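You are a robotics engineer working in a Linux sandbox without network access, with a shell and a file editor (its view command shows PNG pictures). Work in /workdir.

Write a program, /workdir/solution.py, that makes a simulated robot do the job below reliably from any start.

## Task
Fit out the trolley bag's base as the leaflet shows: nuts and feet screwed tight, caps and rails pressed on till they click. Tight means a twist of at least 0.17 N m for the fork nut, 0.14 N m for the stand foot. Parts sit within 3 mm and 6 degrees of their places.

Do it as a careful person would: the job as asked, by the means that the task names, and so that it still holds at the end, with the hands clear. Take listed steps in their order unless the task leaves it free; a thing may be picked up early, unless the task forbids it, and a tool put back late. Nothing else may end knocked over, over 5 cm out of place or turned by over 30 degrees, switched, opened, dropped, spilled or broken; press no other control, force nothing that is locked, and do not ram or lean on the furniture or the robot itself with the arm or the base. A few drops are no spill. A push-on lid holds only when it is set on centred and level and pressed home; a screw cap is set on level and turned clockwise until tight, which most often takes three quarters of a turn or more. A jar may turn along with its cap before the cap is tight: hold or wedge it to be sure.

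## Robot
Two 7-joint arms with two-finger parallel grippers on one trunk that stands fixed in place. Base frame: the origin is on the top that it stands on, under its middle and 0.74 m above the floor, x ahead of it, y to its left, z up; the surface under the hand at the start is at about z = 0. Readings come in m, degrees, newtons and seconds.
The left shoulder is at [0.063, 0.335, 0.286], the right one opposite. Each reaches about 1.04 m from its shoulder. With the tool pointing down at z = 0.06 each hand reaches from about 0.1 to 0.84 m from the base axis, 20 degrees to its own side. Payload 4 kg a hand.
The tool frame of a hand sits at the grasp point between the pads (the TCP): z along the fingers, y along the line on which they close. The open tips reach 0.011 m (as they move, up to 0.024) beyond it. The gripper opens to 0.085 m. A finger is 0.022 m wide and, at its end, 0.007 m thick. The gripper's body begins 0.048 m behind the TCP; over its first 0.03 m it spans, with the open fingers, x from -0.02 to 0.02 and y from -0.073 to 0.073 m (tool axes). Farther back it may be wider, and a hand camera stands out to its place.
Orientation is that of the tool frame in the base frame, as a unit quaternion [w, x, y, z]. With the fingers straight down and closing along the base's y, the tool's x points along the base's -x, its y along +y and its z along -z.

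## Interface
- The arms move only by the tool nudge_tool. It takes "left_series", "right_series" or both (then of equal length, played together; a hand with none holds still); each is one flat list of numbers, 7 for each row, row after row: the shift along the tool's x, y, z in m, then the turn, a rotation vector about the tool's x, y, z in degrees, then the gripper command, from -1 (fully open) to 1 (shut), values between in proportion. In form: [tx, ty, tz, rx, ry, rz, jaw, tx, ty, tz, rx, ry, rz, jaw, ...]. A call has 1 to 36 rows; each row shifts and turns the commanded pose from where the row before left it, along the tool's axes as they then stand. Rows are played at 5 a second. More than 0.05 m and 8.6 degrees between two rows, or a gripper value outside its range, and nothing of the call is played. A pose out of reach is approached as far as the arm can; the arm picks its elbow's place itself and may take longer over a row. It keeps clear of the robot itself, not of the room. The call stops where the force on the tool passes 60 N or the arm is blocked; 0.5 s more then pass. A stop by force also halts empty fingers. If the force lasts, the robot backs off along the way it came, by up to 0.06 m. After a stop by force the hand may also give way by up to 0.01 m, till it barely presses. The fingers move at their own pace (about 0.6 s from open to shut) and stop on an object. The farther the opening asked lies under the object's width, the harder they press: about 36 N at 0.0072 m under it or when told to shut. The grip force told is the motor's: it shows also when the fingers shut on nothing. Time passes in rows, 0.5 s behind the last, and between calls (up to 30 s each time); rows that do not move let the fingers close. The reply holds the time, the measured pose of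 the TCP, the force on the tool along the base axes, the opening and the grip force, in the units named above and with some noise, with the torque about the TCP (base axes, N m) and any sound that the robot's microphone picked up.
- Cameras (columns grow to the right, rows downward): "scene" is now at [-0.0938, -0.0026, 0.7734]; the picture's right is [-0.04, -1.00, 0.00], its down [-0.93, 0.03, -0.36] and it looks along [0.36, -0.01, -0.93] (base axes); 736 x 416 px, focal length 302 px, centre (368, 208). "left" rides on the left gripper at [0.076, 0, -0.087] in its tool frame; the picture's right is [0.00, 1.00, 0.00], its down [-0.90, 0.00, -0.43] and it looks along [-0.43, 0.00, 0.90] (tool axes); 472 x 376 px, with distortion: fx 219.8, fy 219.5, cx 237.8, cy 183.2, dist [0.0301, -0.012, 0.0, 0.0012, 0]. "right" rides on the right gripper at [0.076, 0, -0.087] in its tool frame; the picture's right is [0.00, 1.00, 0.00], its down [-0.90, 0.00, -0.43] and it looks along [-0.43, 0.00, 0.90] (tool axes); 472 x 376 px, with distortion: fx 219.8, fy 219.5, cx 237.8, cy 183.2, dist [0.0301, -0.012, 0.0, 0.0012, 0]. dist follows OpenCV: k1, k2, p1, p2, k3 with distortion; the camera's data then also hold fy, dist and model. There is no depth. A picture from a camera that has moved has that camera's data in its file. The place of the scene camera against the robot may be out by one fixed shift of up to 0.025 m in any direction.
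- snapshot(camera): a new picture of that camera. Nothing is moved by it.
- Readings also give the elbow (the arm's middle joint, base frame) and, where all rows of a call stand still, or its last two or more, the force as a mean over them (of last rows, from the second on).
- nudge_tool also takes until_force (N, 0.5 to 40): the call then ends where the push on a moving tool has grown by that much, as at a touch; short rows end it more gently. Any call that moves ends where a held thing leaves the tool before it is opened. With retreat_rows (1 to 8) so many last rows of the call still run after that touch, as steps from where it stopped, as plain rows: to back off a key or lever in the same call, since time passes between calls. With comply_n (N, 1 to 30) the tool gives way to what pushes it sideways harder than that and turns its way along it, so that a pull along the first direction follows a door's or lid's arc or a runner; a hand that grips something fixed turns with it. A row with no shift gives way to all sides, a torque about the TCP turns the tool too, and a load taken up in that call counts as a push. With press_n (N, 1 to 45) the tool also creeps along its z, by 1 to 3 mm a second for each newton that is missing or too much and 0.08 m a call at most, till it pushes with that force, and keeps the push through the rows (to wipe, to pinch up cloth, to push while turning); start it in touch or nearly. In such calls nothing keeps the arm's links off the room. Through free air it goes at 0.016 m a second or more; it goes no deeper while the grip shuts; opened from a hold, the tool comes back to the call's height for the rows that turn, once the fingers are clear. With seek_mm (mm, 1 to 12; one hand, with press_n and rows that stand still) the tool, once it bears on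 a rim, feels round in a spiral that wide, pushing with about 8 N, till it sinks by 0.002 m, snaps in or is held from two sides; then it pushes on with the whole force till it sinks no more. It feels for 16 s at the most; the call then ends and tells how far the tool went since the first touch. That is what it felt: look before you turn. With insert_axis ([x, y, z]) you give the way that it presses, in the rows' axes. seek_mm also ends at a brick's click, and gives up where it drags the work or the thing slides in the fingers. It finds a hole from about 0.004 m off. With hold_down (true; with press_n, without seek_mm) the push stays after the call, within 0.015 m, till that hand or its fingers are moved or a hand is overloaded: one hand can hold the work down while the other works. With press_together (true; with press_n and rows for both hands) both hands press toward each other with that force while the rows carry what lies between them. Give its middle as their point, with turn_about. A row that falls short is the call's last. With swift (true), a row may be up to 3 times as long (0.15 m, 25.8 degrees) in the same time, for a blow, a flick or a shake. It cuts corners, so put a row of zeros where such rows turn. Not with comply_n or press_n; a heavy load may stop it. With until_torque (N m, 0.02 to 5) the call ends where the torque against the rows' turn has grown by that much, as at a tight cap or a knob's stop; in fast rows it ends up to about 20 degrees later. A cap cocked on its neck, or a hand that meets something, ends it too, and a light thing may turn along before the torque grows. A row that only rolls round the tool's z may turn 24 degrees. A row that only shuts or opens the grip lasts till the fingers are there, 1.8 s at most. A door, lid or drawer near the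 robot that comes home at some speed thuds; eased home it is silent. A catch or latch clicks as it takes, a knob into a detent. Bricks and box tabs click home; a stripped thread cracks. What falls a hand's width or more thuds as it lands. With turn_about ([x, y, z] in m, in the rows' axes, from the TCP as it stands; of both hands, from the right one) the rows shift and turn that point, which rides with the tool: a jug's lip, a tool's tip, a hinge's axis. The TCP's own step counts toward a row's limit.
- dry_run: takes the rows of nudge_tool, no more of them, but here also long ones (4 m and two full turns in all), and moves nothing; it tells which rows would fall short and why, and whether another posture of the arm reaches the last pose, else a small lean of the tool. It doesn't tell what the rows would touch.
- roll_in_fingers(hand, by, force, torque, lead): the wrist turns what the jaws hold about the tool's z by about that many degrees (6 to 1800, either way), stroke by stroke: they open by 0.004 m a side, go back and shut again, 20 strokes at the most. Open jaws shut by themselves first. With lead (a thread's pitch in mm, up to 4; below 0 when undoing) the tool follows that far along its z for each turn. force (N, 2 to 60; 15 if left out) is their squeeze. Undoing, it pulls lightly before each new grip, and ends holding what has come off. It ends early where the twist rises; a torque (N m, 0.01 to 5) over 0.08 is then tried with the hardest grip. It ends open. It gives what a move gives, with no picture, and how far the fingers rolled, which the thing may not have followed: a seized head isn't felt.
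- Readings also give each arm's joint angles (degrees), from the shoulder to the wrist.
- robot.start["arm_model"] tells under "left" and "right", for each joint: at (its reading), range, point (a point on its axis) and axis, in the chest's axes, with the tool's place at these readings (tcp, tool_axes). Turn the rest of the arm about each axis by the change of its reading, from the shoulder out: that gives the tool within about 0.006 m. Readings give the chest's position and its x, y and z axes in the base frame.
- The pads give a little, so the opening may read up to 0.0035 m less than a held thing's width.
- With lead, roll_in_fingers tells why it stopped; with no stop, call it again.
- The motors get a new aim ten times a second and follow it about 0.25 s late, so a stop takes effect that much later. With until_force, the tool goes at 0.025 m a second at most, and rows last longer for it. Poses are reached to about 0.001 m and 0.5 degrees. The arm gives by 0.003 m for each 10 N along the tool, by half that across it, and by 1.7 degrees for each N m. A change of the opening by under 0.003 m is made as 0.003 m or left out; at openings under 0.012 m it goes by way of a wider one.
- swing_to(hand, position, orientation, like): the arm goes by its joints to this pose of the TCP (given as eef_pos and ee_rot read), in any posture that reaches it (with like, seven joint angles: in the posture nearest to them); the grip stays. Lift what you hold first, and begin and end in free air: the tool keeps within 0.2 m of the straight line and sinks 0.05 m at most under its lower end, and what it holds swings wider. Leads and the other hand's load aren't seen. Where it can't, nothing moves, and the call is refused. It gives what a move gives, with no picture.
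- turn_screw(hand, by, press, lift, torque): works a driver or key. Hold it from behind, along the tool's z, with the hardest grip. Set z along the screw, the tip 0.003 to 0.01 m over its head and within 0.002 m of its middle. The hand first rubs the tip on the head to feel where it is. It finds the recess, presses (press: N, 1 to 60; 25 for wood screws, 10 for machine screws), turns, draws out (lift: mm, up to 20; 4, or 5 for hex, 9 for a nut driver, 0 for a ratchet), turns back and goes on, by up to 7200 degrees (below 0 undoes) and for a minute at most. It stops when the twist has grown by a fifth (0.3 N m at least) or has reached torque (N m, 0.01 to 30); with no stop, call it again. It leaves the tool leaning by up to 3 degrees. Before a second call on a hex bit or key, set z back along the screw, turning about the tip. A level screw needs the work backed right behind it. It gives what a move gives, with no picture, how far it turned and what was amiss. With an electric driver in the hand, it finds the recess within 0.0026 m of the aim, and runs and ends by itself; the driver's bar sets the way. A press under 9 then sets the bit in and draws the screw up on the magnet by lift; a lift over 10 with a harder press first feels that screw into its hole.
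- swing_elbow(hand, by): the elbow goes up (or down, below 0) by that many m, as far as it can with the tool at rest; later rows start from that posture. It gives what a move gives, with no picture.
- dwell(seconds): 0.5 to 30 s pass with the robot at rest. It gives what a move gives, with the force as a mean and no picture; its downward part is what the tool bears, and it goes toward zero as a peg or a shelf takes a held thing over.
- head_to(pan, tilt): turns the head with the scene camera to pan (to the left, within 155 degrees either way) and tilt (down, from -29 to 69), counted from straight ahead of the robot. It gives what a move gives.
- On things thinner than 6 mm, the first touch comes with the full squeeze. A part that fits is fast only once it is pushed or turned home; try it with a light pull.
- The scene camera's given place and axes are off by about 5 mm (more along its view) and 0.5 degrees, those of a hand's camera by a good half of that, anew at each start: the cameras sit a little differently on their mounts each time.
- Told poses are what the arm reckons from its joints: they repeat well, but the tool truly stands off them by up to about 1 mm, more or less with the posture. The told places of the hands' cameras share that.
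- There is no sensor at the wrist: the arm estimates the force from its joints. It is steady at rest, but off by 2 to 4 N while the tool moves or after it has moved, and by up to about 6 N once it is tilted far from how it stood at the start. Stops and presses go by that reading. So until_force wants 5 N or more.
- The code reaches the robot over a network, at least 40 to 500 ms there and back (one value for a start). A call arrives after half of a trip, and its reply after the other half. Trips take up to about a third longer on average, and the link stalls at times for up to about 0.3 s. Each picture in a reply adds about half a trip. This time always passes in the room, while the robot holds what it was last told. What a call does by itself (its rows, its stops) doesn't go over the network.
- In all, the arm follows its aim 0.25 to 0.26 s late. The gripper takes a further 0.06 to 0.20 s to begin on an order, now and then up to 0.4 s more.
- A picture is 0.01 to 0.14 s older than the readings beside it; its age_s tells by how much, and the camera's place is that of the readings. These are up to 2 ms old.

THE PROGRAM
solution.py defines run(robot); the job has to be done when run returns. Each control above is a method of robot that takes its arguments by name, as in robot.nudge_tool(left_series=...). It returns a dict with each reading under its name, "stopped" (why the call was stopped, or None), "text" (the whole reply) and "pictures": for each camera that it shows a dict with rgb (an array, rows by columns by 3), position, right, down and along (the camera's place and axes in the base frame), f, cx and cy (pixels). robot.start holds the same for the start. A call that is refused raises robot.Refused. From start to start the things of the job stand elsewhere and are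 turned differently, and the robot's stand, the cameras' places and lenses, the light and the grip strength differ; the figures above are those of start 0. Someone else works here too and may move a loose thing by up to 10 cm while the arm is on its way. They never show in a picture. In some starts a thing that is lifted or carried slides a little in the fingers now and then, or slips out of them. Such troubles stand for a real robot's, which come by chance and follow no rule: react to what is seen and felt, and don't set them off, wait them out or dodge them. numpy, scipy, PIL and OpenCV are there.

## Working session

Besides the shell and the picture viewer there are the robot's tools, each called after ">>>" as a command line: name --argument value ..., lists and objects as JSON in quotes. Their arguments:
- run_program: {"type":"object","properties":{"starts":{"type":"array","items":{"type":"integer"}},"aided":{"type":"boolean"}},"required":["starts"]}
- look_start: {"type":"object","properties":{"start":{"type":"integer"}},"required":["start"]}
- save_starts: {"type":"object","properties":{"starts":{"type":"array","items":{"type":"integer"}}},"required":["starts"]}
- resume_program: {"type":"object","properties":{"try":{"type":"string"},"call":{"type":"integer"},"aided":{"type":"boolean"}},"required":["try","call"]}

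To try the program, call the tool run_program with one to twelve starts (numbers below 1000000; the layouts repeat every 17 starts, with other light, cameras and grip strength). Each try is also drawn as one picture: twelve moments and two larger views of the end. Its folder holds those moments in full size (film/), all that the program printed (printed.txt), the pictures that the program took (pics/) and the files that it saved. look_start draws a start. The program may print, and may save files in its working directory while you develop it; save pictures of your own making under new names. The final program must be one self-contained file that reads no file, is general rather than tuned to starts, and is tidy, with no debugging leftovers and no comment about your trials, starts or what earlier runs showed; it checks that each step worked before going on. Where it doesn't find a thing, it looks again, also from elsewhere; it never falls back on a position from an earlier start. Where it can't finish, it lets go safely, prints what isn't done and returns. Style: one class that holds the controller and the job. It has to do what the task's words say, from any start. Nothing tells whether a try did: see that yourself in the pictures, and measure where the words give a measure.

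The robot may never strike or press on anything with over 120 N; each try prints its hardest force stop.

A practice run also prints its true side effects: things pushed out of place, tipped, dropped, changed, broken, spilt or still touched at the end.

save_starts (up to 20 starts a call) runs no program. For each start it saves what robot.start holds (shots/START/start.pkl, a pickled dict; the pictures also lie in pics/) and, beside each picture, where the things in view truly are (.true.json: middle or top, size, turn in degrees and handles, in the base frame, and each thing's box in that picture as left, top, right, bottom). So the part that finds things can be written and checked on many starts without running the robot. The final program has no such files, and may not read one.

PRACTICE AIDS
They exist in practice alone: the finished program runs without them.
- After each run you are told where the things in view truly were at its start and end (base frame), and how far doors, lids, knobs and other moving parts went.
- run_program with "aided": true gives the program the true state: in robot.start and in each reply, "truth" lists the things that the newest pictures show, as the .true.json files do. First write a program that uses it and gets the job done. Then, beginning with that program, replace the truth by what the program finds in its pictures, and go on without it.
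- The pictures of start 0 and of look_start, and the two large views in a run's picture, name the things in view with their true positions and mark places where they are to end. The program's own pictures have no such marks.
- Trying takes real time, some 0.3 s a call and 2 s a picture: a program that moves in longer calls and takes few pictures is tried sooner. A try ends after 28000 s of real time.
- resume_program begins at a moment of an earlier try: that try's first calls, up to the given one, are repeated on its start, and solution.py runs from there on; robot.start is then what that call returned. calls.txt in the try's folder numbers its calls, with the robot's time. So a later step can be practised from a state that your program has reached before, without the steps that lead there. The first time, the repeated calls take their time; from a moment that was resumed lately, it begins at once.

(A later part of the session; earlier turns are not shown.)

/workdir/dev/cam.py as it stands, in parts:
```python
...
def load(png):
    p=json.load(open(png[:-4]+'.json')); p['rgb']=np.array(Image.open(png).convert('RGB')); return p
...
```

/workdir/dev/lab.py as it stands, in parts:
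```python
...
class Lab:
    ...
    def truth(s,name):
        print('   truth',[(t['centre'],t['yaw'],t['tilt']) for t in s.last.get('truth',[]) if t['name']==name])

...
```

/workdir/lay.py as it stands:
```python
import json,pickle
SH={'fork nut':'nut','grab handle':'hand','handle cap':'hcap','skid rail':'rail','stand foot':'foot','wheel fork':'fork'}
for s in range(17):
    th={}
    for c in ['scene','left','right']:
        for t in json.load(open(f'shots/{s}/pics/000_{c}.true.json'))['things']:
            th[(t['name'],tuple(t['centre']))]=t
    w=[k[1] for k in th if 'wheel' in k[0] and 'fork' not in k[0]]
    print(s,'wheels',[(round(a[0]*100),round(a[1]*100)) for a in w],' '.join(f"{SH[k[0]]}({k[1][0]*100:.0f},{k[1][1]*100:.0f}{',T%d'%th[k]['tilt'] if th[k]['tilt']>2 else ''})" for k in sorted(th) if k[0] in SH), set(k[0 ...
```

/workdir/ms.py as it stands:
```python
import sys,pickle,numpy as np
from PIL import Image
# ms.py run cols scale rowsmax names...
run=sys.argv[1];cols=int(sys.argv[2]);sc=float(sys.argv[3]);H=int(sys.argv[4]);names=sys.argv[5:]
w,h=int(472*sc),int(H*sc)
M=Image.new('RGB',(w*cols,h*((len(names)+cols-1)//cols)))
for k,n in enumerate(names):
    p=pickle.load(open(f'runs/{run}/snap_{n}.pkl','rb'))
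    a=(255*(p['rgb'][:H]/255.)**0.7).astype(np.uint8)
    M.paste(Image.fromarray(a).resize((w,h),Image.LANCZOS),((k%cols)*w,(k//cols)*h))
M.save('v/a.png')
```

```bash
cd /workdir && cat src/c_vision.py src/d_arm.py src/e_kit.py
```

```text
# ---------------------------------------------------------------- cameras and model fitting

def project(view, points):
    local = (np.asarray(points, float).reshape(-1, 3) - view.pose[:3, 3]) @ view.pose[:3, :3]
    x, y = (local[:, :2] / np.maximum(local[:, 2:], 1e-3)).clip(-1.9, 1.9).T
    k1, k2, p1, p2, _ = view.dist
    r2 = x * x + y * y
    gain = 1 + k1 * r2 + k2 * np.minimum(r2, 2.5) ** 2
    return np.c_[x * gain + 2 * p1 * x * y + p2 * (r2 + 2 * x * x),
                 y * gain + 2 * p2 * x * y + p1 * (r2 + 2 * y * y)] * view.focal + view.centre


def rays_through(view, pixels):
    matrix = np.array([[view.focal[0], 0, view.centre[0]], [0, view.focal[1], view.centre[1]], [0, 0, 1]])
    flat = cv2.undistortPoints(np.array(pixels, float).reshape(-1, 1, 2), matrix, view.dist).reshape(-1, 2)
    return np.c_[flat, np.ones(len(flat))] @ view.pose[:3, :3].T


def on_level(view, pixels, height):
    rays = rays_through(view, pixels)
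    return view.pose[:3, 3] + rays * (height - view.pose[2, 3]) / np.minimum(rays[:, 2:], -1e-3)


def in_frame(view, pixels, border=3):
    return ((pixels >= border) & (pixels < np.array(view.image.shape[1::-1]) - border)).all(-1)


def sample(image, pixels):
    pixels = np.asarray(pixels, np.float32)
    if not len(pixels):
        return np.zeros(pixels.shape[:-1] + image.shape[2:], image.dtype)
    flat = pixels.reshape(len(pixels), -1, 2)
    values = cv2.remap(image, flat[..., 0], flat[..., 1], cv2.INTER_LINEAR, borderMode=cv2.BORDER_REPLICATE)
    return values.reshape(pixels.shape[:-1] + image.shape[2:])


def seen_edges(shape, pose, view, others=()):
    """The shape's edge points that this view shows, each with its pixel and its normal in the picture."""
    eye = carry(inverse(pose), view.pose[:3, 3])
    rays = shape.points - eye
    front1, front2 = (rays * shape.face1).sum(1) < 0, (rays * shape.face2).sum(1) < 0
    index = np.flatnonzero((front1 != front2) | (front1 & shape.sharp))
    rays, limb = rays[index], (front1 != front2)[index]
    across = unit(np.cross(rays, shape.tangents[index]))
    across *= np.where((across * (shape.face1 + shape.face2)[index]).sum(1) < 0, -1, 1)[:, None]
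    depth = np.linalg.norm(rays, axis=1)
    keep = first_hit(shape, eye, rays + across * 0.05 * MM) > 1 - 0.6 * MM / depth
    outline = limb & np.isinf(first_hit(shape, eye, rays + across * (depth * 1.5 / view.focal[0])[:, None]))
    world = carry(pose, shape.points[index])
    pixels = project(view, world)
    along = project(view, world + shape.tangents[index] @ pose[:3, :3].T * 0.1 * MM) - pixels
    scale = np.linalg.norm(along, axis=1) + 1e-9
    normals = np.c_[-along[:, 1], along[:, 0]] / scale[:, None]
    outward = project(view, world + across @ pose[:3, :3].T * 0.1 * MM) - pixels
    normals *= np.where((normals * outward).sum(1) < 0, -1, 1)[:, None]
    keep &= in_frame(view, pixels) & ((world - view.pose[:3, 3]) @ view.pose[:3, 2] > 0.02)
    if view.blind is not None and keep.any():
        keep &= sample(view.blind, pixels) == 0
    for other, other_pose in others:
        if keep.any():
            back = inverse(other_pose)
            other_eye = carry(back, view.pose[:3, 3])
            keep[keep] = first_hit(other, other_eye, carry(back, world[keep]) - other_eye) > 1 - 0.6 * MM / depth[keep]
    weights = np.minimum(shape.lengths[index] * scale / (0.1 * MM), 4.0) / 2
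    return Bag(points=shape.points[index][keep], pixels=pixels[keep], normals=normals[keep], outline=outline[keep],
               weights=weights[keep])


def seek_edges(view, edges, reach):
    """For each edge point, how far along its normal the picture's edge lies, and how clear it is (0 to 1)."""
    steps = np.arange(-reach - 2, reach + 2.01, 0.5)
    line = edges.pixels[:, None] + edges.normals[:, None] * steps[:, None]
    side = edges.normals[:, None, ::-1] * (-0.7, 0.7)
    profile = sum(sample(view.image, line + side * k) for k in (-1, 0, 1)) / 3
    slope = np.linalg.norm(profile[:, 4:] + profile[:, 3:-1] - profile[:, 1:-3] - profile[:, :-4], axis=2) / 3
    inner = slope[:, 1:-1]
    places = steps[3:-3]
    merit = np.where((inner >= slope[:, :-2]) & (inner > slope[:, 2:]), inner / (inner + 10), 0)
    if view.matter is not None:
        matter = sample(view.matter, line)
        drop = matter[:, :-6] - matter[:, 6:]
        merit *= np.where(edges.outline[:, None], np.clip(0.45 + 0.8 * drop, 0.1, 1), 1)
    best = (merit * np.exp(-0.5 * (places / reach) ** 2)).argmax(1)
    row = np.arange(len(best))
    before, peak, after = slope[row, best], slope[row, best + 1], slope[row, best + 2]
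    offsets = places[best] + 0.25 * np.clip((after - before) / (2 * peak - before - after + 1e-6), -1, 1)
    return offsets, np.where(merit[row, best] > 0, np.clip((peak - 2.5) / 6, 0, 1), 0)


# ---------------------------------------------------------------- the arms

def make_arm(model, chest):
    """The arm's joint axes with all joints at zero, in the base frame."""
    undo, axes, points = pose_of(chest), [], []
    for at, point, axis in zip(model["at"], np.array(model["point"]), np.array(model["axis"])):
        axes.append(undo[:3, :3] @ unit(axis))
        points.append(carry(undo, point))
        undo = undo @ pose_of(point) @ turn(axis, -at) @ pose_of(-point)
    axes, points = np.array(axes), np.array(points)
    tool = undo @ pose_of(model["tcp"], np.array(model["tool_axes"]).T)
    return Bag(axes=axes, points=points, tool=tool, signs=np.sign(axes.sum(1)), limits=np.array(model["range"]),
               shoulder=np.r_[points[0, :2], points[1, 2]], upper=points[3, 2] - points[1, 2],
               fore=points[5, 2] - points[3, 2], wrist=tool[2, 3] - points[5, 2])


def forward(arm, joints):
    """The tool's pose, and the shoulder, elbow and wrist, at these joint angles."""
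    pose, places = np.eye(4), []
    for angle, point, axis in zip(np.radians(joints), arm.points, arm.axes):
        places.append(pose[:3, :3] @ point + pose[:3, 3])
        spin = rotation(axis * angle)
        pose = pose @ pose_of(point - spin @ point, spin)
    return pose @ arm.tool, np.array(places)[1::2]


def postures(arm, tool, swivels):
    """Joint angles and elbow places that reach the pose, with the elbow swung from straight up by each angle."""
    line = tool[:3, 3] - arm.wrist * tool[:3, 2] - arm.shoulder
    span = np.linalg.norm(line)
    if not 0.2 < span < arm.upper + arm.fore - 0.01:
        return np.zeros((0, 7)), np.zeros((0, 3))
    along = (span ** 2 + arm.upper ** 2 - arm.fore ** 2) / (2 * span)
    side = unit(np.cross(line, Z) + 1e-9)
    swivels = np.radians(swivels)[:, None]
    upper = line / span * along + math.sqrt(arm.upper ** 2 - along ** 2) * (
        np.cos(swivels) * np.cross(side, line / span) + np.sin(swivels) * side)
    found = []
    for lean in (1, -1):
        q1 = np.arctan2(lean * upper[:, 1], lean * upper[:, 0])
        q2 = lean * np.arccos(upper[:, 2] / arm.upper)
        frame = Rotation.from_euler("ZY", np.c_[q1, q2])
        fore = frame.inv().apply(line - upper)
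        q3, q4 = np.arctan2(fore[:, 1], fore[:, 0]), np.arccos(fore[:, 2] / arm.fore)
        rest = (frame * Rotation.from_euler("ZY", np.c_[q3, q4])).inv().as_matrix() @ tool[:3, :3] @ arm.tool[:3, :3].T
        for bend in (1, -1):
            found.append(np.c_[q1, q2, q3, q4, np.arctan2(bend * rest[:, 1, 2], bend * rest[:, 0, 2]),
                               bend * np.arccos(rest[:, 2, 2].clip(-1, 1)),
                               np.arctan2(bend * rest[:, 2, 1], -bend * rest[:, 2, 0])])
    return np.degrees(np.vstack(found)) * arm.signs, np.tile(arm.shoulder + upper, (4, 1))


def tip_reach(width):
    """How far the finger tips reach beyond the TCP at this opening."""
    return (math.sqrt(57.5 ** 2 - (width / MM / 2 - 5.7) ** 2) - 33) * MM


@functools.lru_cache(None)
def hand_model(millimetres):
    """The hand at this opening in the tool frame: the pieces that its camera sees, and points all over it."""
    def both_sides(half, outline):
        return [np.array([(x, side * y, z) for x in (-half, half) for y, z in outline]) * MM for side in (1, -1)]

    gap, tip = millimetres / 2, tip_reach(millimetres * MM) / MM
    knuckle = 60 + 15 * millimetres / 85
    fingers = (both_sides(11, [(gap, tip), (gap + 7.3, tip), (gap, tip - 38), (gap + 7.3, tip - 38)])
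               + both_sides(8, [(gap + 7, tip - 4), (gap + 14, tip - 12), (gap + 16, tip - 45), (gap + 2, tip - 45)]))
    links = (both_sides(14, [(gap + 10, tip - 42), (gap + 31, tip - 45), (knuckle, -67), (knuckle - 8, -92), (30, -80)])
             + both_sides(19.5, [(gap, tip - 43), (gap + 15, tip - 43), (22, -66), (5, -62)]))
    palm = [box(-16, 16, -20, 20, -80, -48), lathe([(38, -170), (38, -72), (25, -60)], sides=12)]
    fittings = [box(30, 97, -15, 15, -118, -84), box(-55, -28, -22, 22, -118, -84), box(0, 80, -44, 44, -168, -140)]
    return Bag(pieces=fingers + links + palm, fingers=skin(fingers, 4),
               body=skin(links + palm + fittings, 12))


# ---------------------------------------------------------------- the kit, in mm

def make_kind(name, pieces, rings, rests, pinches, twins=(), round_=False, count=2):
    """A kind of part. Rests are the directions in it that may point down; the first is that of its place.

    A pinch is a closing direction, the point between the pads, the width there, and how far the tips may pass that
    point, best first. Twins are turns that leave the part as it was; a round part also keeps under any spin.
    """
    shape = make_shape(pieces, rings)
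    grasps = []
    for rank, (closing, point, width, depths) in enumerate(pinches):
        for (lesser, depth), lean in itertools.product(enumerate(depths), np.arange(0, 360, 7.5)):
            along = turn(closing, lean)[:3, :3] @ (-Z if closing[2] == 0 else -X)
            for side in (1,) if round_ and closing[2] == 0 else (1, -1):
                axes = np.c_[np.cross(side * closing, along), side * closing, along]
                pose = pose_of(np.array(point) * MM + along * (depth * MM - tip_reach(width * MM)), axes)
                grasps.append(Bag(pose=pose, width=width * MM, cost=rank + 0.6 * lesser))
    spins = [turn(Z, angle) for angle in (range(0, 360, 15) if round_ else (0,))]
    return Bag(name=name, shape=shape, skin=skin(pieces, 4), rests=unit(rests), grasps=grasps, round=round_, count=count,
               twins=[twin @ spin for twin in (np.eye(4), *twins) for spin in spins])


def on_both_sides(*pieces, axis=1):
    return [piece * np.where(np.arange(3) == axis, side, 1) for piece in pieces for side in (1, -1)]


FORK = make_kind(
    "wheel fork",
    [box(-47, 47, -19, 19, 0, 5), *on_both_sides(box(6, 40, 11.6, 19, 5, 47)),
     box(6, 9, -11.6, 11.6, 5, 9.3), box(37, 40, -11.6, 11.6, 5, 9.3)],
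    [ring((-33, 0, 5), Z, 3.6), ring((23, 0, 5), Z, 4.6), ring((-33, 0, 0), -Z, 3.6), ring((23, 0, 0), -Z, 4.6),
     *(ring((23, side * y, 35), side * facing * Y, 4.5) for y, facing in ((19, 1), (11.6, -1)) for side in (1, -1))],
    [-Z, Y, -Y, Z, (0.99, 0, 0.15), (-0.62, 0, 0.78)],
    [(Y, (23, 0, 30), 38, (10, 2)), (X, (23, 15.3, 32), 34, (8, 2)), (X, (23, -15.3, 32), 34, (8, 2))])
NUT = make_kind(
    "fork nut", [lathe([(12.5, -8), (12.5, 8)])], [ring((0, 0, side * 8), side * Z, 3) for side in (1, -1)],
    [-Z, X], [(Y, (0, 0, 0), 25, (5, 2))], twins=[turn(X, 180)], round_=True)
WHEEL = make_kind(
    "wheel", [lathe([(23, -10.5), (27, -7.2), (28, 0), (27, 7.2), (23, 10.5)], sides=40)],
    [ring((0, 0, side * 10.5), side * Z, radius) for side in (1, -1) for radius in (4.2, 19.2)],
    [X, -Z], [(Z, (0, 0, 0), 21, (-15,)), (Y, (0, 0, 0), 56, (4,))], twins=[turn(X, 180)], round_=True)
PIN = make_kind(
    "axle pin", [lathe([(7, -14), (7.9, -13), (7.9, 0)]), lathe([(3.7, 0), (3.7, 47.4), (2.2, 49)], sides=20)], [],
    [X, (0.996, 0, 0.09), -Z], [(Y, (0, 0, -13.5), 16, (5, 3))], round_=True)
AXLE_CAP = make_kind(
    "axle cap", [lathe([(9, 0), (9, 15), (8, 16)])], [ring((0, 0, 0), -Z, 4.1)],
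    [X, -Z, Z], [(Y, (0, 0, 14), 18, (2.7,)), (Y, (0, 0, 8), 18, (4,))], round_=True)
FOOT = make_kind(
    "stand foot", [lathe([(17, 0), (14, 62)])], [ring((0, 0, 0), -Z, 3)],
    [-Z, (1, 0, 0.048), Z], [(Y, (0, 0, 40), 31, (12, 5)), (Y, (0, 0, 24), 32, (6,))], round_=True)
RAIL = make_kind(
    "skid rail", [np.vstack([box(-46, 46, -9, 9, 0, 9), box(-35.6, 35.6, -9, 9, 17, 17)])],
    [ring((side * 35, 0, 0), -Z, 3.2) for side in (1, -1)],
    [-Z, Y, Z], [(Y, (0, 0, 8.5), 18, (5, 2)), (Y, (15, 0, 8.5), 18, (4,)), (Z, (0, 0, 8.5), 17, (0,))],
    twins=[turn(Z, 180)])
HANDLE = make_kind(
    "grab handle",
    [box(-60, 60, -11, 11, 0, 5), rounded_box(33, 9.7, 2, [(1, 23.5), (0, 24.5), (0, 32), (1.6, 33.7)]),
     *on_both_sides(box(25, 33, -8.8, 8.8, 5, 23.5), axis=0)],
    [ring((side * 48, 0, z), facing * Z, 3.6) for side in (1, -1) for z, facing in ((5, 1), (0, -1))],
    [-Z, (0, 1, 0.04), Z], [(Y, (0, 0, 28), 19.6, (10, 5)), (X, (0, 0, 24), 66, (6, 2))], twins=[turn(Z, 180)], count=1)
HANDLE_CAP = make_kind(
    "handle cap", [lathe([(8.4, 0), (8.4, 13), (7.4, 14)])], [ring((0, 0, 0), -Z, 3)],
    [-Z, X, Z], [(Y, (0, 0, 7), 17, (4.5, 2.5, 0))], round_=True)
KINDS = (FORK, NUT, WHEEL, PIN, AXLE_CAP, FOOT, RAIL, HANDLE, HANDLE_CAP)

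# The pan's frame lies in the middle of its top, with x towards the leaflet; the bench is given in that frame.
PAN_TOP, BOARD_TOP = 37.3 * MM, 8.8 * MM
PAN = make_shape([rounded_box(95, 140, 16, [(0, -28), (0, -3), (0.9, -0.9), (3, 0)])], spacing=5)
STUDS = make_shape([lathe([(3, 0), (3, height - 0.8), (2.2, height)], x, side * y, 16) for side in (1, -1)
                    for x, y, height in ((-66, 108, 11), (-66, 48, 14), (-2, 42, 7.3), (68, 42, 7.3), (6, 108, 21))])
BOARD = make_shape([box(-120, 220, -380, 380, -37.3, -28.5)], spacing=10)
HOLDERS = make_shape(on_both_sides(box(-106, -55, 100, 151, -28, -8), box(55, 106, 100, 151, -28, -8),
                                   box(-34, -12, 303, 317, -28, -18), box(24, 37, 269, 301, -28, -13)), spacing=10)
BACKDROP = make_shape([np.vstack([box(238, 500, -200, 260, -37, -37), box(385, 500, -200, 260, 245, 245)]),
                       box(410, 500, -1200, 1200, -37, 1000), box(225, 500, -1200, -400, -37, 75),
                       box(-130, 130, -1200, -640, -37, 30), box(100, 500, 700, 1200, -37, 150)], spacing=100)
```

```bash
cd /workdir && cat src/g_job.py dev/e10.py
```

```text
# ---------------------------------------------------------------- the controller and the job

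OPEN = 0.085
TRAVEL_HEIGHT = 0.125
CAMERA = pose_of((0.076, 0, -0.087), np.array([[0, 1, 0], [-0.9028, 0, -0.4301], [-0.4301, 0, 0.9028]]).T)
MAST = [(np.zeros(3), 0.25 * Z, 0.06), (0.25 * Z, np.array([-0.15, 0, 0.8]), 0.06)]


class Stuck(Exception):
    """A move that can't be made."""


class Fitter:
    def __init__(self, robot):
        self.robot = robot
        self.state = dict(robot.start)
        self.arms = {hand: make_arm(robot.start["arm_model"][hand], robot.start["chest position"]) for hand in HANDS}
        self.jaws = dict.fromkeys(HANDS, OPEN)
        self.mounts = {camera: np.eye(4) for camera in (*HANDS, "scene")}
        self.pan = None
        self.parts = []
        self.held = None
        self.parked = set()

    # ------------------------------------------------------------ talking to the robot

    def call(self, control, **arguments):
        try:
            reply = getattr(self.robot, control)(**arguments)
        except self.robot.Refused as refusal:
            raise Stuck(str(refusal)) from None
        self.state.update(reply)
        return reply

    def tool(self, hand):
        return pose_of(self.state[hand + "_eef_pos"], Rotation.from_quat(np.roll(self.state[hand + "_ee_rot"], -1)).as_matrix())

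    def joints(self, hand):
        return np.array(self.state[hand + "_joint angles"])

    def width(self, hand):
        return self.state[hand + "_gripper_width"]

    def play(self, hand, rows, **options):
        """Plays rows of a shift, a turn and an opening."""
        self.parked.discard(hand)
        for first in range(0, len(rows), 36):
            batch = np.array(rows[first:first + 36], float)
            self.jaws[hand] = batch[-1, 6]
            batch[:, 6] = np.clip(1 - 2 * batch[:, 6] / OPEN, -1, 1)
            reply = self.call("nudge_tool", **{hand + "_series": batch.ravel().tolist()}, **options)
            if reply["stopped"]:
                break
        return reply

    def slide(self, hand, goal, step=0.035, opening=None, **options):
        """Moves in a straight line; returns why it stopped short, if it did."""
        change = inverse(self.tool(hand)) @ goal
        spin = rotation_vector(change)
        count = max(1, math.ceil(max(np.linalg.norm(change[:3, 3]) / step, np.degrees(np.linalg.norm(spin)) / 8)))
        opening = self.jaws[hand] if opening is None else opening
        return self.play(hand, [[*rotation(-spin * k / count) @ change[:3, 3] / count, *np.degrees(spin) / count, opening]
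                                for k in range(count)], **options)["stopped"]

    def grip(self, hand, opening):
        return self.play(hand, [[0] * 6 + [opening]])

    # ------------------------------------------------------------ what is in the way

    def obstacles(self, but=()):
        bench = [(shape, self.pan) for shape in (PAN, STUDS, BOARD, HOLDERS)]
        return bench + [(part.kind.shape, part.pose) for part in self.parts
                        if not any(part is other for other in (self.held, *but))]

    def links(self, hand, joints):
        """The arm as capsules from its foot to its finger tips."""
        tool, (shoulder, elbow, wrist) = forward(self.arms[hand], joints)
        return [(shoulder * (1, 1, 0), shoulder, 0.055), (shoulder, elbow, 0.055), (elbow, wrist, 0.05),
                (wrist, carry(tool, -0.15 * Z), 0.045), (carry(tool, (0.015, 0, -0.13)), carry(tool, -0.04 * Z), 0.085)]

    def room(self, points, obstacles, within):
        """The least gap between the points and the table or the obstacles, if under `within`."""
        gap = min(within, points[:, 2].min())
        points = points[points[:, 2] < TRAVEL_HEIGHT + within]
        if len(points):
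            low, high = points.min(0), points.max(0)
            for shape, pose in obstacles:
                middle = carry(pose, shape.middle)
                if np.linalg.norm(middle - middle.clip(low, high)) < shape.radius + within:
                    gap = min(gap, gap_to(shape, pose, points, within))
        return gap

    def arm_is_clear(self, hand, joints, other_links, body):
        """Whether the arm and these points of its hand keep off the robot itself and the furniture."""
        own = self.links(hand, joints)
        if gap_to(BACKDROP, self.pan, body, 0.015) < 0.015:
            return False
        if any(along_segment(a, b, body).min() < radius + 0.008 for a, b, radius in MAST + other_links + own[:2]):
            return False
        for index, (start, end, thickness) in enumerate(own[1:4]):
            spine = np.linspace(start, end, 8)
            if spine[:, 2].min() < TRAVEL_HEIGHT + thickness or gap_to(BACKDROP, self.pan, spine, 0.07) < 0.07:
                return False
            others = MAST + other_links + own[:1] * (index == 2)
            if any(along_segment(a, b, spine).min() < radius + thickness + 0.01 for a, b, radius in others):
                return False
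        return True

    def park_pose(self, hand):
        side = 1 if hand == "left" else -1
        return shift(0.27, side * 0.58, 0.33) @ pointing_down(side * -60)

    def parked_links(self, hand):
        """The other arm as it stands when this hand works."""
        other = HANDS[hand == "left"]
        if not hasattr(self.arms[other], "rest"):
            self.arms[other].rest = self.links(other, self.ranked_postures(other, self.park_pose(other))[0][1])
        return self.arms[other].rest

    def ranked_postures(self, hand, tool, start=None):
        """(cost, joints) of the postures that reach the pose, easiest first; the way from `start` counts too."""
        arm, swivels = self.arms[hand], np.arange(-60.0, 61, 15)
        joints = postures(arm, tool, swivels)[0]
        spare = np.minimum(joints - arm.limits[:, 0], arm.limits[:, 1] - joints)
        cost = (np.resize(np.abs(swivels), len(joints)) / 15 + np.abs(joints[:, [2, 4]]).sum(1) / 60
                + (np.maximum(0, (20, 20, 20, 8, 20, 15, 20) - spare) / 4).sum(1))
        if start is not None:
            cost += np.abs(joints - start).max(1, initial=0) / 40
        return [(cost[k], joints[k]) for k in np.argsort(cost) if spare[k].min() > 1.5]

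    def posture(self, hand, tool, opening, start=None):
        """The easiest posture for the pose that keeps clear, as (cost, joints), or None."""
        body = carry(tool, hand_model(round(opening / MM)).body)
        for cost, joints in self.ranked_postures(hand, tool, start)[:3]:
            if self.arm_is_clear(hand, joints, self.parked_links(hand), body):
                return cost, joints
        return None

    def outline(self, hand):
        """Points on the hand and what it holds, in the tool frame."""
        model = hand_model(round(self.width(hand) / MM))
        load = [carry(self.held.in_hand, self.held.kind.skin)] if self.held and self.held.hand == hand else []
        return np.vstack([model.body, model.fingers[::4], *load])

    # ------------------------------------------------------------ getting about

    def raised(self, tool, points, height=TRAVEL_HEIGHT):
        return moved(tool, Z * max(0, height - carry(tool, points)[:, 2].min()))

    def swing_is_clear(self, hand, end):
        start, points, other = self.joints(hand), self.outline(hand), HANDS[hand == "left"]
        other_links, obstacles = self.links(other, self.joints(other)), self.obstacles()
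        for joints in np.linspace(start, end, 2 + int(np.abs(end - start).max() / 5))[1:]:
            cloud = carry(forward(self.arms[hand], joints)[0], points)
            if self.room(cloud, obstacles, 0.015) < 0.015 or not self.arm_is_clear(hand, joints, other_links, cloud):
                return False
        return True

    def swing(self, hand, goal):
        """Swings to the pose if the way is clear."""
        for _, joints in self.ranked_postures(hand, goal, self.joints(hand))[:5]:
            if self.swing_is_clear(hand, joints):
                self.parked.discard(hand)
                try:
                    self.call("swing_to", hand=hand, position=goal[:3, 3].tolist(), like=joints.tolist(),
                              orientation=np.roll(Rotation.from_matrix(goal[:3, :3]).as_quat(), 1).tolist())
                except Stuck:
                    continue
                return apart(self.tool(hand), goal)[0] < 0.01
        return False

    def travel(self, hand, goal, make_way=True):
        """Lifts the hand clear, takes it over and lets it down to the pose."""
        if make_way:
            self.park(HANDS[hand == "left"])
        points = self.outline(hand)
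        for height in TRAVEL_HEIGHT + np.array([0, 0.07, 0.14]):
            lifted = self.raised(self.tool(hand), points, height)
            if apart(lifted, self.tool(hand))[0] > 0.004 and self.ranked_postures(hand, lifted):
                self.slide(hand, lifted)
            if self.swing(hand, self.raised(goal, points, height)):
                break
        else:
            side = 1 if hand == "left" else -1
            stops = [shift(0.42, side * 0.3, 0.34) @ pointing_down(yaw) for yaw in (180, 90, -90)]
            if not any(self.swing(hand, stop) and self.swing(hand, self.raised(goal, points)) for stop in stops):
                raise Stuck(f"the {hand} hand finds no clear way")
        if apart(self.tool(hand), goal)[0] > 0.004:
            self.slide(hand, goal)

    def park(self, hand):
        if hand not in self.parked:
            self.travel(hand, self.park_pose(hand), make_way=False)
            self.parked.add(hand)

import pickle,time
np.set_printoptions(precision=3,suppress=True,linewidth=170)
def aimed(target,dist,yaw,pitch,v=110):
    T=pointing_down(yaw,pitch); d=(T@CAMERA)[:3,:3]@unit([0,(v-183)/220,1])
    return moved(T,np.array(target)-d*dist-T[:3,:3]@CAMERA[:3,3])
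class Data(Fitter):
    truth={}
    def call(s,control,**a):
        t=s.state['time_s']; q=[s.joints(h) for h in HANDS]; r=super().call(control,**a)
        if control=='swing_to': print('  swing',round(r['time_s']-t,1),(s.joints(a['hand'])-q[HANDS.index(a['hand'])]).round(),'off',np.abs(s.joints(a['hand'])-a['like']).max().round())
        if r.get('stopped'): print('STOP',r['stopped'])
        return r
    def snap(s,c,name):
        r=s.call('snapshot',camera=c); p=r['pictures'][c]
        p['readings']={k:v for k,v in s.state.items() if k not in('pictures','text')}
        for t in r.get('truth',[]): s.truth[(t['name'],round(t['centre'][0]*50),round(t['centre'][1]*50))]=t
        pickle.dump(p,open(f'snap_{name}.pkl','wb')); print('snap',name,s.state['time_s'])
    def best(s,hands,cands):
        best=None
        for h in hands:
            for c,T in cands:
                if best and c>best[0]: continue
                if s.room(carry(T,s.outline(h)),s.obstacles(),0.02)<0.02: continue
                p=s.posture(h,T,OPEN,s.joints(h))
                if p and s.posture(h,s.raised(T,s.outline(h)),OPEN) and (best is None or p[0]+c<best[0]): best=(p[0]+c,h,T)
        return best
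def run(robot):
    d=Data(robot); p=robot.start['pictures']['scene']
    R=np.array([p['right'],p['down'],p['along']]).T
    v=Bag(pose=pose_of(p['position'],R),focal=np.array([p['f']]*2),centre=np.array([p['cx'],p['cy']]),dist=np.zeros(5))
    a=p['rgb'].astype(float); red=((a[...,0]>1.8*a[...,1])&(a[...,2]>0.85*a[...,1])).astype(np.uint8)
    n,lab,st,cen=cv2.connectedComponentsWithStats(red); W=on_level(v,cen,PAN_TOP)
    k=max(range(1,n),key=lambda k:st[k,4]*(abs(W[k,1])<0.35 and 0.1<W[k,0]<0.4))
    c=on_level(v,np.argwhere(lab==k)[:,::-1],PAN_TOP); c=(c.min(0)+c.max(0))/2
    d.pan=pose_of(c); print('pan',c)
    for h in HANDS: d.park(h)
    d.snap('scene','scene')
    for h,side in (('left',1),('right',-1)):
        az=heading(c-d.arms[h].shoulder)
        for k,(y,pi,dist) in enumerate([(side*-60,0,0.24),(side*-150,15,0.22),(side*-240,-10,0.24)]):
            b=d.best([h],[(abs(dy)/15+abs(dp)/10,aimed(c,dist,az+y+dy,pi+dp)) for dy in (0,-15,15,-30,30) for dp in (0,-10,10)])
            if b: d.travel(h,b[2]); d.snap(h,f'{h}_cal{k}')
        for k,t in enumerate([(c[0]+0.1,c[1]+side*0.32,0.01),(0.1,c[1]+side*0.15,0.01),(0.1,side*0.42,0.01)]):
            b=d.best([h],[(abs(pi-10)/15,aimed(t,0.33,y,pi)) for y in range(0,360,30) for pi in (-20,-5,10,25,40)])
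            if b: d.travel(h,b[2]); d.snap(h,f'{h}_sur{k}')
    todo=[t for t in d.truth.values() if t['name'] in('fork nut','grab handle','handle cap','skid rail','stand foot','wheel fork')]
    for nm in ('axle cap','axle pin','trolley wheel'): todo+=[t for t in d.truth.values() if t['name']==nm][:1]
    todo.sort(key=lambda t:t['centre'][1]); pickle.dump(list(d.truth.values()),open('truth.pkl','wb'))
    d.parts=[Bag(kind=FOOT,pose=shift(*t['centre'][:2],t['foot_top_z'][1]-0.062)) for t in d.truth.values()]
    for k,t in enumerate(todo):
        P=np.array(t['centre']); top=t['foot_top_z'][1]
        b=d.best(HANDS,[(abs(pi)/8,shift(P[0],P[1],top)@pointing_down(y,pi)@shift(0,0,-0.07)) for y in range(7,360,30) for pi in (0,-15,15,-30,30,-45)])
        if not b: print('no look',t); continue
        h,T=b[1:]
        A=[T@shift(0,s*0.07,-0.055) for s in (1,-1)]; A=[a for a in A if d.posture(h,a,OPEN)] or [T@shift(0,0,-0.055)]
        try:
            d.travel(h,A[0]); d.snap(h,f'part{k}_a'); d.slide(h,T); d.snap(h,f'part{k}_b'); print('part',k,t['name'],t['centre'],t['tilt'],h)
        except Stuck as e: print('stuck',e)
    for h in HANDS: d.park(h)
    print('cpu',time.process_time())
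```

```bash
cd /workdir && cat dev/vis.py dev/mock.py dev/t1.py dev/ms.py dev/lay.py; cat dev/armconst.py | head -c 1500
```

```text
import sys,pickle,glob,json,os
src=''.join(open(f).read() for f in sorted(glob.glob('/workdir/src/[a-y]_*.py')))
exec(compile(src,'core','exec'))
from PIL import Image
from scipy.optimize import least_squares
np.set_printoptions(precision=3,suppress=True,linewidth=170)
def mkview(p,delta=None):
    R=np.array([p['right'],p['down'],p['along']],float).T
    u,_,vt=np.linalg.svd(R)
    told=pose_of(p['position'],u@vt)
    v=Bag(told=told,pose=told if delta is None else told@twisted(np.eye(4),delta),focal=np.array([p['f'],p.get('fy',p['f'])]),centre=np.array([p['cx'],p['cy']]),dist=np.array(p.get('dist',[0]*5),float),rgb=p['rgb'],image=p['rgb'].astype(np.float32),matter=None,blind=None)
    return v
def snap(r,n,delta=None,fingers=True):
    v=mkview(pickle.load(open(f'/workdir/runs/{r}/snap_{n}.pkl','rb')),delta)
    if fingers:
        v.blind=np.zeros(v.rgb.shape[:2],np.uint8); v.blind[210:,:175]=255; v.blind[210:,310:]=255; v.blind[310:]=255
    return v
def overlay(v,items,scale=4,pad=12,size=None,gamma=0.7,others=()):
    E=[seen_edges(s,p,v,others) for s,p in items]
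    allp=np.vstack([project(v,carry(p,s.corners)) for s,p in items])
    lo=np.maximum(allp.min(0)-pad,0).astype(int); hi=np.minimum(allp.max(0)+pad,v.rgb.shape[1::-1]).astype(int)
    if size: scale=size/max(hi-lo)
    crop=(255*(v.rgb[lo[1]:hi[1],lo[0]:hi[0]]/255.)**gamma).astype(np.uint8)
    im=cv2.resize(crop,None,fx=scale,fy=scale,interpolation=cv2.INTER_CUBIC)
    for e in E:
        for q,o in zip(e.pixels,e.outline):
            a=(q-lo+0.5)*scale-0.5
            cv2.circle(im,tuple(np.round(a).astype(int)),1,(0,255,0) if o else (0,255,255),-1)
    return im
def tile(ims,cols,out='/workdir/v/a.png'):
    w=max(i.shape[1] for i in ims);h=max(i.shape[0] for i in ims)
    M=np.zeros((h*((len(ims)+cols-1)//cols),w*cols,3),np.uint8)
    for k,i in enumerate(ims): M[(k//cols)*h:(k//cols)*h+i.shape[0],(k%cols)*w:(k%cols)*w+i.shape[1]]=i
    Image.fromarray(M).save(out)
def bundle(build,x0,views,scales,reaches=(6,4,3,2,2),prior=None,verbose=True):
    """build(x)->(shape,pose(s),delta). Generic least squares with rebuilt shapes: matches by nearest model edge."""
    from scipy.spatial import cKDTree
    x=np.array(x0,float); scales=np.array(scales,float)
    def setv(delta):
        if delta is not None:
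            for v in views: v.pose=v.told@twisted(np.eye(4),delta)
    for reach in reaches:
        sh,po,de=build(x); setv(de); obs=[]
        pos=po if isinstance(po,list) else [po]*len(views)
        for v,p in zip(views,pos):
            e=seen_edges(sh,p,v); off,w=seek_edges(v,e,reach); obs.append((e,off,w*e.weights))
        J=[]
        for k in range(len(x)):
            xx=x.copy(); xx[k]+=scales[k]*0.02
            s2,p2,d2=build(xx); setv(d2); col=[]
            p2s=p2 if isinstance(p2,list) else [p2]*len(views)
            tree=cKDTree(s2.points) if s2 is not sh else None
            for v,p,(e,off,w) in zip(views,p2s,obs):
                P=e.points
                if tree is not None:
                    i=tree.query(P)[1]; Q=s2.points[i]; t=s2.tangents[i]
                    d=Q-P; d-=t*(d*t).sum(1)[:,None]; d[np.linalg.norm(d,axis=1)>scales[k]*0.02*0.004]=0; P=P+d
                col.append(((project(v,carry(p,P))-e.pixels)*e.normals).sum(1)/0.02)
            J.append(np.concatenate(col))
        J=np.array(J).T; r=np.concatenate([o[1] for o in obs]); w=np.concatenate([o[2] for o in obs])
        dx=np.zeros(len(x))
        for it in range(8):
            res=r-J@dx; ww=w/(1+(res/(0.2*reach))**2)**2
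            A=J.T@(J*ww[:,None])/0.3**2+np.eye(len(x))*0.3; dx=np.linalg.solve(A,J.T@(ww*r)/0.3**2-0.3*(x-x0)/scales)
        x+=dx*scales
        res=r-J@dx
    if verbose: print('rms',np.sqrt((ww*res**2).sum()/ww.sum()).round(3),'inl',((np.abs(res)<0.7)*w).sum()/w.sum(),'n',len(r))
    setv(build(x)[2])
    return x,np.sqrt(np.diag(np.linalg.inv(A)))*scales
D0L=np.r_[np.array([-2.348,2.17,6.916])*MM,np.radians([-0.275,0.384,-0.317])]
import functools
def measure(make,dims,pose0,views,dof='xyr',reaches=(6,4,3,2,2,1.5),freecam=False,show=None,size=520,cols=3):
    names=list(dims); mk=functools.lru_cache(4)(lambda d:make(**dict(zip(names,d))))
    def build(x):
        return mk(tuple(x[12:])),twisted(pose0,np.r_[x[:3]*MM,np.radians(x[3:6])]),(np.r_[x[6:9]*MM,np.radians(x[9:12])] if freecam else None)
    sc=[3,3,3 if 'z' in dof else .7]+([2,2] if 't' in dof else [.02,.02])+[2]+[4,4,4,.4,.4,.4]+[1.5]*len(names)
    x,sd=bundle(build,np.r_[np.zeros(12),list(dims.values())],views,sc,reaches=reaches)
    print(x[:12]); print({n:round(float(a),2) for n,a in zip(names,x[12:])})
    sh,po,_=build(x)
    tile([overlay(v,[(sh,po)],size=size) for v in (show or views)],cols)
    return x,sh,po
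@functools.lru_cache(1)
def panshapes():
    body=make_shape([rounded_box(95,140,16,[(0,-28),(0,-3),(0.9,-0.9),(3,0)])],spacing=4); body.sharp[:]=False
    keep=body.points[:,2]>-0.006
    for k in 'points tangents face1 face2 sharp lengths'.split(): setattr(body,k,getattr(body,k)[keep])
    P=[lathe([(3,0),(3,h-0.8),(2.2,h)],x,y*s,16) for s in (1,-1) for x,y,h in [(-66,108,11),(-66,48,14),(-2,42,7.3),(68,42,7.3),(6,108,21)]]
    return body,make_shape(P)
def calib(views,c=(0.29,-0.08)):
    body,studs=panshapes()
    for v in views:
        a=v.image; v.matter=cv2.GaussianBlur(((a[...,0]>1.6*a[...,1])&(a[...,2]>0.9*a[...,1])).astype(np.float32),(0,0),0.7)
    b=lambda sh:lambda x:(sh,shift(c[0]+x[6]*MM,c[1]+x[7]*MM,0.037+x[9]*MM)@turn(Z,x[8]),np.r_[x[:3]*MM,np.radians(x[3:6])])
    x,sd=bundle(b(body),np.zeros(10),views,[3,3,3,.5,.5,.5,1,1,.3,2],reaches=(20,12,6,3,2)); print(x)
    for v in views: v.matter=1-v.matter
    x,sd=bundle(b(studs),x,views,[3,3,3,.5,.5,.5,1,1,.3,2],reaches=(3,2,2)); print(x,sd)
    return np.r_[x[:3]*MM,np.radians(x[3:6])]
"""A kinematic stand-in for the robot, for finding plain bugs offline."""
import pickle,json,numpy as np
class Mock:
    class Refused(Exception): pass
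    def __init__(s,S,start):
        s.S=S; s.start=pickle.load(open(f'/workdir/shots/{start}/start.pkl','rb')); s.st={k:v for k,v in s.start.items() if k not in('pictures',)}
        s.arm={h:S.make_arm(s.start['arm_model'][h],s.start['chest position']) for h in S.HANDS}
        s.truth=list({(t['name'],tuple(t['centre'])):t for c in('scene','left','right') for t in json.load(open(f'/workdir/shots/{start}/pics/000_{c}.true.json'))['things']}.values())
        s.calls=0
    def pose(s,h): return s.S.pose_of(s.st[h+'_eef_pos'],s.S.Rotation.from_quat(np.roll(s.st[h+'_ee_rot'],-1)).as_matrix())
    def put(s,h,T,near):
        Q=s.S.postures(s.arm[h],T,np.arange(-100,101,2.5))[0]; L=s.arm[h].limits
        Q=Q[((Q>L[:,0])&(Q<L[:,1])).all(1)] if len(Q) else Q
        if not len(Q): print('MOCK: unreachable',h,T[:3,3]); return False
        q=Q[((Q-near)**2).sum(1).argmin()]
        s.st[h+'_eef_pos']=T[:3,3].tolist(); s.st[h+'_ee_rot']=np.roll(s.S.Rotation.from_matrix(T[:3,:3]).as_quat(),1).tolist(); s.st[h+'_joint angles']=q.tolist(); return True
    def reply(s,dt,**k):
        s.calls+=1; s.st['time_s']+=dt+0.3; return {**s.st,'stopped':None,'text':'','pictures':{},**k}
    def swing_to(s,hand,position,orientation,like):
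        d=np.abs(np.array(like)-s.st[hand+'_joint angles']).max()
        s.put(hand,s.S.pose_of(position,s.S.Rotation.from_quat(np.roll(orientation,-1)).as_matrix()),np.array(like)); return s.reply(1+d/25)
    def nudge_tool(s,left_series=None,right_series=None,**k):
        h='left' if left_series else 'right'; rows=np.array(left_series or right_series).reshape(-1,7); assert len(rows)<=36
        for r in rows:
            assert np.linalg.norm(r[:3])<=0.05 and np.linalg.norm(r[3:6])<=(8.6 if np.abs(r[[3,4]]).max()>1e-9 else 24) and abs(r[6])<=1,r
            q=np.array(s.st[h+'_joint angles'])
            if s.put(h,s.pose(h)@s.S.pose_of(r[:3],s.S.rotation(np.radians(r[3:6]))),q) and np.abs(q-s.st[h+'_joint angles']).max()>60: print('MOCK: jump',h,q.round(),np.round(s.st[h+'_joint angles']))
            s.st[h+'_gripper_width']=(1-r[6])/2*0.085
        return s.reply(0.2*len(rows)+0.5)
    def snapshot(s,camera): return s.reply(0.1,pictures={camera:dict(s.start['pictures'][camera])},truth=s.truth)
import sys; sys.path[:0]=['/workdir','/workdir/dev']
import solution as S, mock, traceback
for st in map(int,sys.argv[1:]):
    print('=====',st); S.Data.truth={}
    try: S.run(mock.Mock(S,st))
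    except Exception: traceback.print_exc()
ARM0={'arm_model': {'left': {'at': [28.46, 41.58, -15.16, 50.87, 10.01, 88.57, 139.86], 'range': [[-175.0, 175.0], [-126.0, 126.0], [-175.0, 175.0], [2.0, 145.0], [-175.0, 175.0], [-117.0, 117.0], [-175.0, 175.0]], 'point': [[0.06, 0.33, -0.1283], [0.0626, 0.3347, 0.0], [0.1884, 0.2738, 0.1574], [0.3071, 0.2024, 0.3159], [0.4623, 0.0632, 0.3118], [0.5431, -0.0052, 0.3091], [0.543, -0.0054, 0.1417]], 'axis': [[0.0, 0.0, -1.0], [0.4766, 0.8791, 0.0], [0.5835, -0.3163, 0.748], [0.632, 0.7553, -0.1736], [0.7639, -0.6449, -0.0249], [0.6451, 0.7641, 0.0001], [0.0001, 0.0001, -1.0]], 'slides': [False, False, False, False, False, False, False], 'tcp': [0.543, -0.0053, -0.0004], 'tool_axes': [[-1.0, 0.0005, -0.0001], [0.0005, 1.0, 0.0001], [0.0001, 0.0001, -1.0]]}, 'right': {'at': [53.19, 22.59, 93.38, 97.97, -22.7, 83.99, -137.02], 'range': [[-175.0, 175.0], [-126.0, 126.0], [-175.0, 175.0], [2.0, 145.0], [-175.0, 175.0], [-117.0, 117.0], [-175.0, 175.0]], 'point': [[0.06, -0.33, -0.1283], [0.0643, -0.3332, 0.0], [0.1178, -0.2723, 0.1943], [0.1701, -0.2031, 0.3861], [0.3255, -0.34, 0.3616], [0.4027, -0.4117, 0.3504], [0.4027, -0.4114, 0.183]], 'axis': [[0.0, 0.0, 1.0], [-0.8007, 0.5991, 0.0], [-0.2302, -0.3076, -0.9233], [0.5994, 0.7026, -0.3835], [-0.7274, 0.6781, 0.1055], [0.6819, 0.7315, 0.0002], [0.0005, -0.0007, 1.0]], 'slides': [False, False, False, False, False, False, False], 'tcp': [0.4026, -0.4113, 0.0409], 'tool_axes': [[-1.0, 0.0002, 0.0005], [0.0002, 1.0, 0.0007], [-0.00cat: dev/ms.py: No such file or directory
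cat: dev/lay.py: No such file or directory
```

```bash
cd /workdir && cat ms.py lay.py; ls runs/014_start4; cat runs/014_start4/printed.txt | grep -v swing | head -70; python3 -c "
import pickle
for t in pickle.load(open('runs/014_start4/truth.pkl','rb')): print(t)"
```

```text
import sys,pickle,numpy as np
from PIL import Image
# ms.py run cols scale rowsmax names...
run=sys.argv[1];cols=int(sys.argv[2]);sc=float(sys.argv[3]);H=int(sys.argv[4]);names=sys.argv[5:]
w,h=int(472*sc),int(H*sc)
M=Image.new('RGB',(w*cols,h*((len(names)+cols-1)//cols)))
for k,n in enumerate(names):
    p=pickle.load(open(f'runs/{run}/snap_{n}.pkl','rb'))
    a=(255*(p['rgb'][:H]/255.)**0.7).astype(np.uint8)
    M.paste(Image.fromarray(a).resize((w,h),Image.LANCZOS),((k%cols)*w,(k//cols)*h))
M.save('v/a.png')
import json,pickle
SH={'fork nut':'nut','grab handle':'hand','handle cap':'hcap','skid rail':'rail','stand foot':'foot','wheel fork':'fork'}
for s in range(17):
    th={}
    for c in ['scene','left','right']:
        for t in json.load(open(f'shots/{s}/pics/000_{c}.true.json'))['things']:
            th[(t['name'],tuple(t['centre']))]=t
    w=[k[1] for k in th if 'wheel' in k[0] and 'fork' not in k[0]]
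    print(s,'wheels',[(round(a[0]*100),round(a[1]*100)) for a in w],' '.join(f"{SH[k[0]]}({k[1][0]*100:.0f},{k[1][1]*100:.0f}{',T%d'%th[k]['tilt'] if th[k]['tilt']>2 else ''})" for k in sorted(th) if k[0] in SH), set(k[0] for k in th if k[0] not in SH)-{'axle cap','axle pin','trolley wheel'} or '')
calls.txt
film
film.png
pics
printed.txt
snap_left_cal0.pkl
snap_left_cal1.pkl
snap_left_cal2.pkl
snap_left_sur0.pkl
snap_left_sur1.pkl
snap_left_sur2.pkl
snap_part0_a.pkl
snap_part0_b.pkl
snap_part10_a.pkl
snap_part10_b.pkl
snap_part11_a.pkl
snap_part11_b.pkl
snap_part12_a.pkl
snap_part12_b.pkl
snap_part13_a.pkl
snap_part13_b.pkl
snap_part1_a.pkl
snap_part1_b.pkl
snap_part2_a.pkl
snap_part2_b.pkl
snap_part4_a.pkl
snap_part4_b.pkl
snap_part5_a.pkl
snap_part5_b.pkl
snap_part6_a.pkl
snap_part6_b.pkl
snap_part7_a.pkl
snap_part7_b.pkl
snap_part8_a.pkl
snap_part8_b.pkl
snap_part9_a.pkl
snap_part9_b.pkl
snap_right_cal0.pkl
snap_right_cal1.pkl
snap_right_cal2.pkl
snap_right_sur0.pkl
snap_right_sur1.pkl
snap_right_sur2.pkl
snap_scene.pkl
solution.py
truth.pkl
pan [0.232 0.169 0.037]
snap scene 22.2
snap left_cal0 27.5
snap left_cal1 30.3
snap left_cal2 39.8
snap left_sur0 44.7
snap left_sur1 47.4
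snap left_sur2 49.7
snap right_cal0 60.7
snap right_cal1 65.3
snap right_cal2 71.9
snap right_sur0 76.1
snap right_sur1 80.6
snap right_sur2 85.4
snap part0_a 88.3
snap part0_b 89.8
part 0 grab handle [0.324, -0.228, 0.023] 11 right
snap part1_a 102.7
snap part1_b 104.3
part 1 handle cap [0.055, -0.138, 0.007] 0 left
snap part2_a 109.3
snap part2_b 110.8
part 2 wheel fork [0.436, -0.134, 0.033] 0 left
stuck the left hand finds no clear way
snap part4_a 139.7
snap part4_b 141.2
part 4 stand foot [0.208, -0.089, 0.04] 0 left
snap part5_a 145.4
snap part5_b 146.8
part 5 trolley wheel [0.405, 0.335, 0.037] 90 left
snap part6_a 152.8
snap part6_b 154.2
part 6 fork nut [0.012, 0.405, 0.008] 0 left
snap part7_a 160.6
snap part7_b 162.0
part 7 handle cap [0.203, 0.41, 0.016] 0 left
snap part8_a 165.6
snap part8_b 167.7
part 8 wheel fork [0.357, 0.437, 0.033] 0 left
snap part9_a 170.5
snap part9_b 171.9
part 9 axle pin [0.27, 0.458, 0.027] 90 left
snap part10_a 176.1
snap part10_b 177.7
part 10 stand foot [0.161, 0.468, 0.04] 0 left
snap part11_a 179.9
snap part11_b 181.5
part 11 axle cap [0.217, 0.48, 0.026] 90 left
snap part12_a 185.5
snap part12_b 186.9
part 12 skid rail [0.444, 0.536, 0.018] 0 left
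snap part13_a 189.4
snap part13_b 190.9
part 13 skid rail [0.385, 0.547, 0.018] 0 left
cpu 7.956203897
{'name': 'grab handle', 'centre': [0.324, -0.228, 0.023], 'size': [0.12, 0.022, 0.034], 'yaw': 19.0, 'tilt': 11, 'foot_top_z': [0.0, 0.045]}
{'name': 'wheel fork', 'centre': [0.357, 0.437, 0.033], 'size': [0.038, 0.094, 0.048], 'yaw': 83.0, 'tilt': 0, 'foot_top_z': [0.009, 0.057]}
{'name': 'trolley wheel', 'centre': [0.405, 0.335, 0.037], 'size': [0.056, 0.056, 0.021], 'yaw': -48.0, 'tilt': 90, 'foot_top_z': [0.009, 0.065]}
{'name': 'axle pin', 'centre': [0.27, 0.458, 0.027], 'size': [0.016, 0.016, 0.063], 'yaw': -180.0, 'tilt': 90, 'foot_top_z': [0.018, 0.036]}
{'name': 'wheel fork', 'centre': [0.436, -0.134, 0.033], 'size': [0.038, 0.094, 0.048], 'yaw': 0.0, 'tilt': 0, 'foot_top_z': [0.009, 0.057]}
{'name': 'trolley wheel', 'centre': [0.405, 0.005, 0.037], 'size': [0.056, 0.056, 0.021], 'yaw': -48.0, 'tilt': 90, 'foot_top_z': [0.009, 0.065]}
{'name': 'axle pin', 'centre': [0.271, -0.117, 0.027], 'size': [0.016, 0.016, 0.063], 'yaw': 0.0, 'tilt': 90, 'foot_top_z': [0.018, 0.036]}
{'name': 'fork nut', 'centre': [0.012, 0.405, 0.008], 'size': [0.025, 0.025, 0.016], 'yaw': 176.0, 'tilt': 0, 'foot_top_z': [0.0, 0.016]}
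{'name': 'axle cap', 'centre': [0.217, 0.48, 0.026], 'size': [0.018, 0.018, 0.016], 'yaw': 180.0, 'tilt': 90, 'foot_top_z': [0.015, 0.036]}
{'name': 'skid rail', 'centre': [0.444, 0.536, 0.018], 'size': [0.018, 0.092, 0.017], 'yaw': 176.0, 'tilt': 0, 'foot_top_z': [0.009, 0.026]}
{'name': 'handle cap', 'centre': [0.203, 0.41, 0.016], 'size': [0.017, 0.017, 0.014], 'yaw': -116.0, 'tilt': 0, 'foot_top_z': [0.009, 0.023]}
{'name': 'fork nut', 'centre': [0.006, -0.12, 0.008], 'size': [0.025, 0.025, 0.016], 'yaw': -143.0, 'tilt': 0, 'foot_top_z': [0.0, 0.016]}
{'name': 'axle cap', 'centre': [0.217, -0.14, 0.026], 'size': [0.018, 0.018, 0.016], 'yaw': 0.0, 'tilt': 90, 'foot_top_z': [0.015, 0.036]}
{'name': 'skid rail', 'centre': [0.385, 0.547, 0.018], 'size': [0.018, 0.092, 0.017], 'yaw': -16.0, 'tilt': 0, 'foot_top_z': [0.009, 0.026]}
{'name': 'stand foot', 'centre': [0.208, -0.089, 0.04], 'size': [0.034, 0.034, 0.062], 'yaw': 95.0, 'tilt': 0, 'foot_top_z': [0.009, 0.071]}
{'name': 'handle cap', 'centre': [0.055, -0.138, 0.007], 'size': [0.017, 0.017, 0.014], 'yaw': -97.0, 'tilt': 0, 'foot_top_z': [0.0, 0.014]}
{'name': 'stand foot', 'centre': [0.161, 0.468, 0.04], 'size': [0.034, 0.034, 0.062], 'yaw': 120.0, 'tilt': 0, 'foot_top_z': [0.009, 0.071]}
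```

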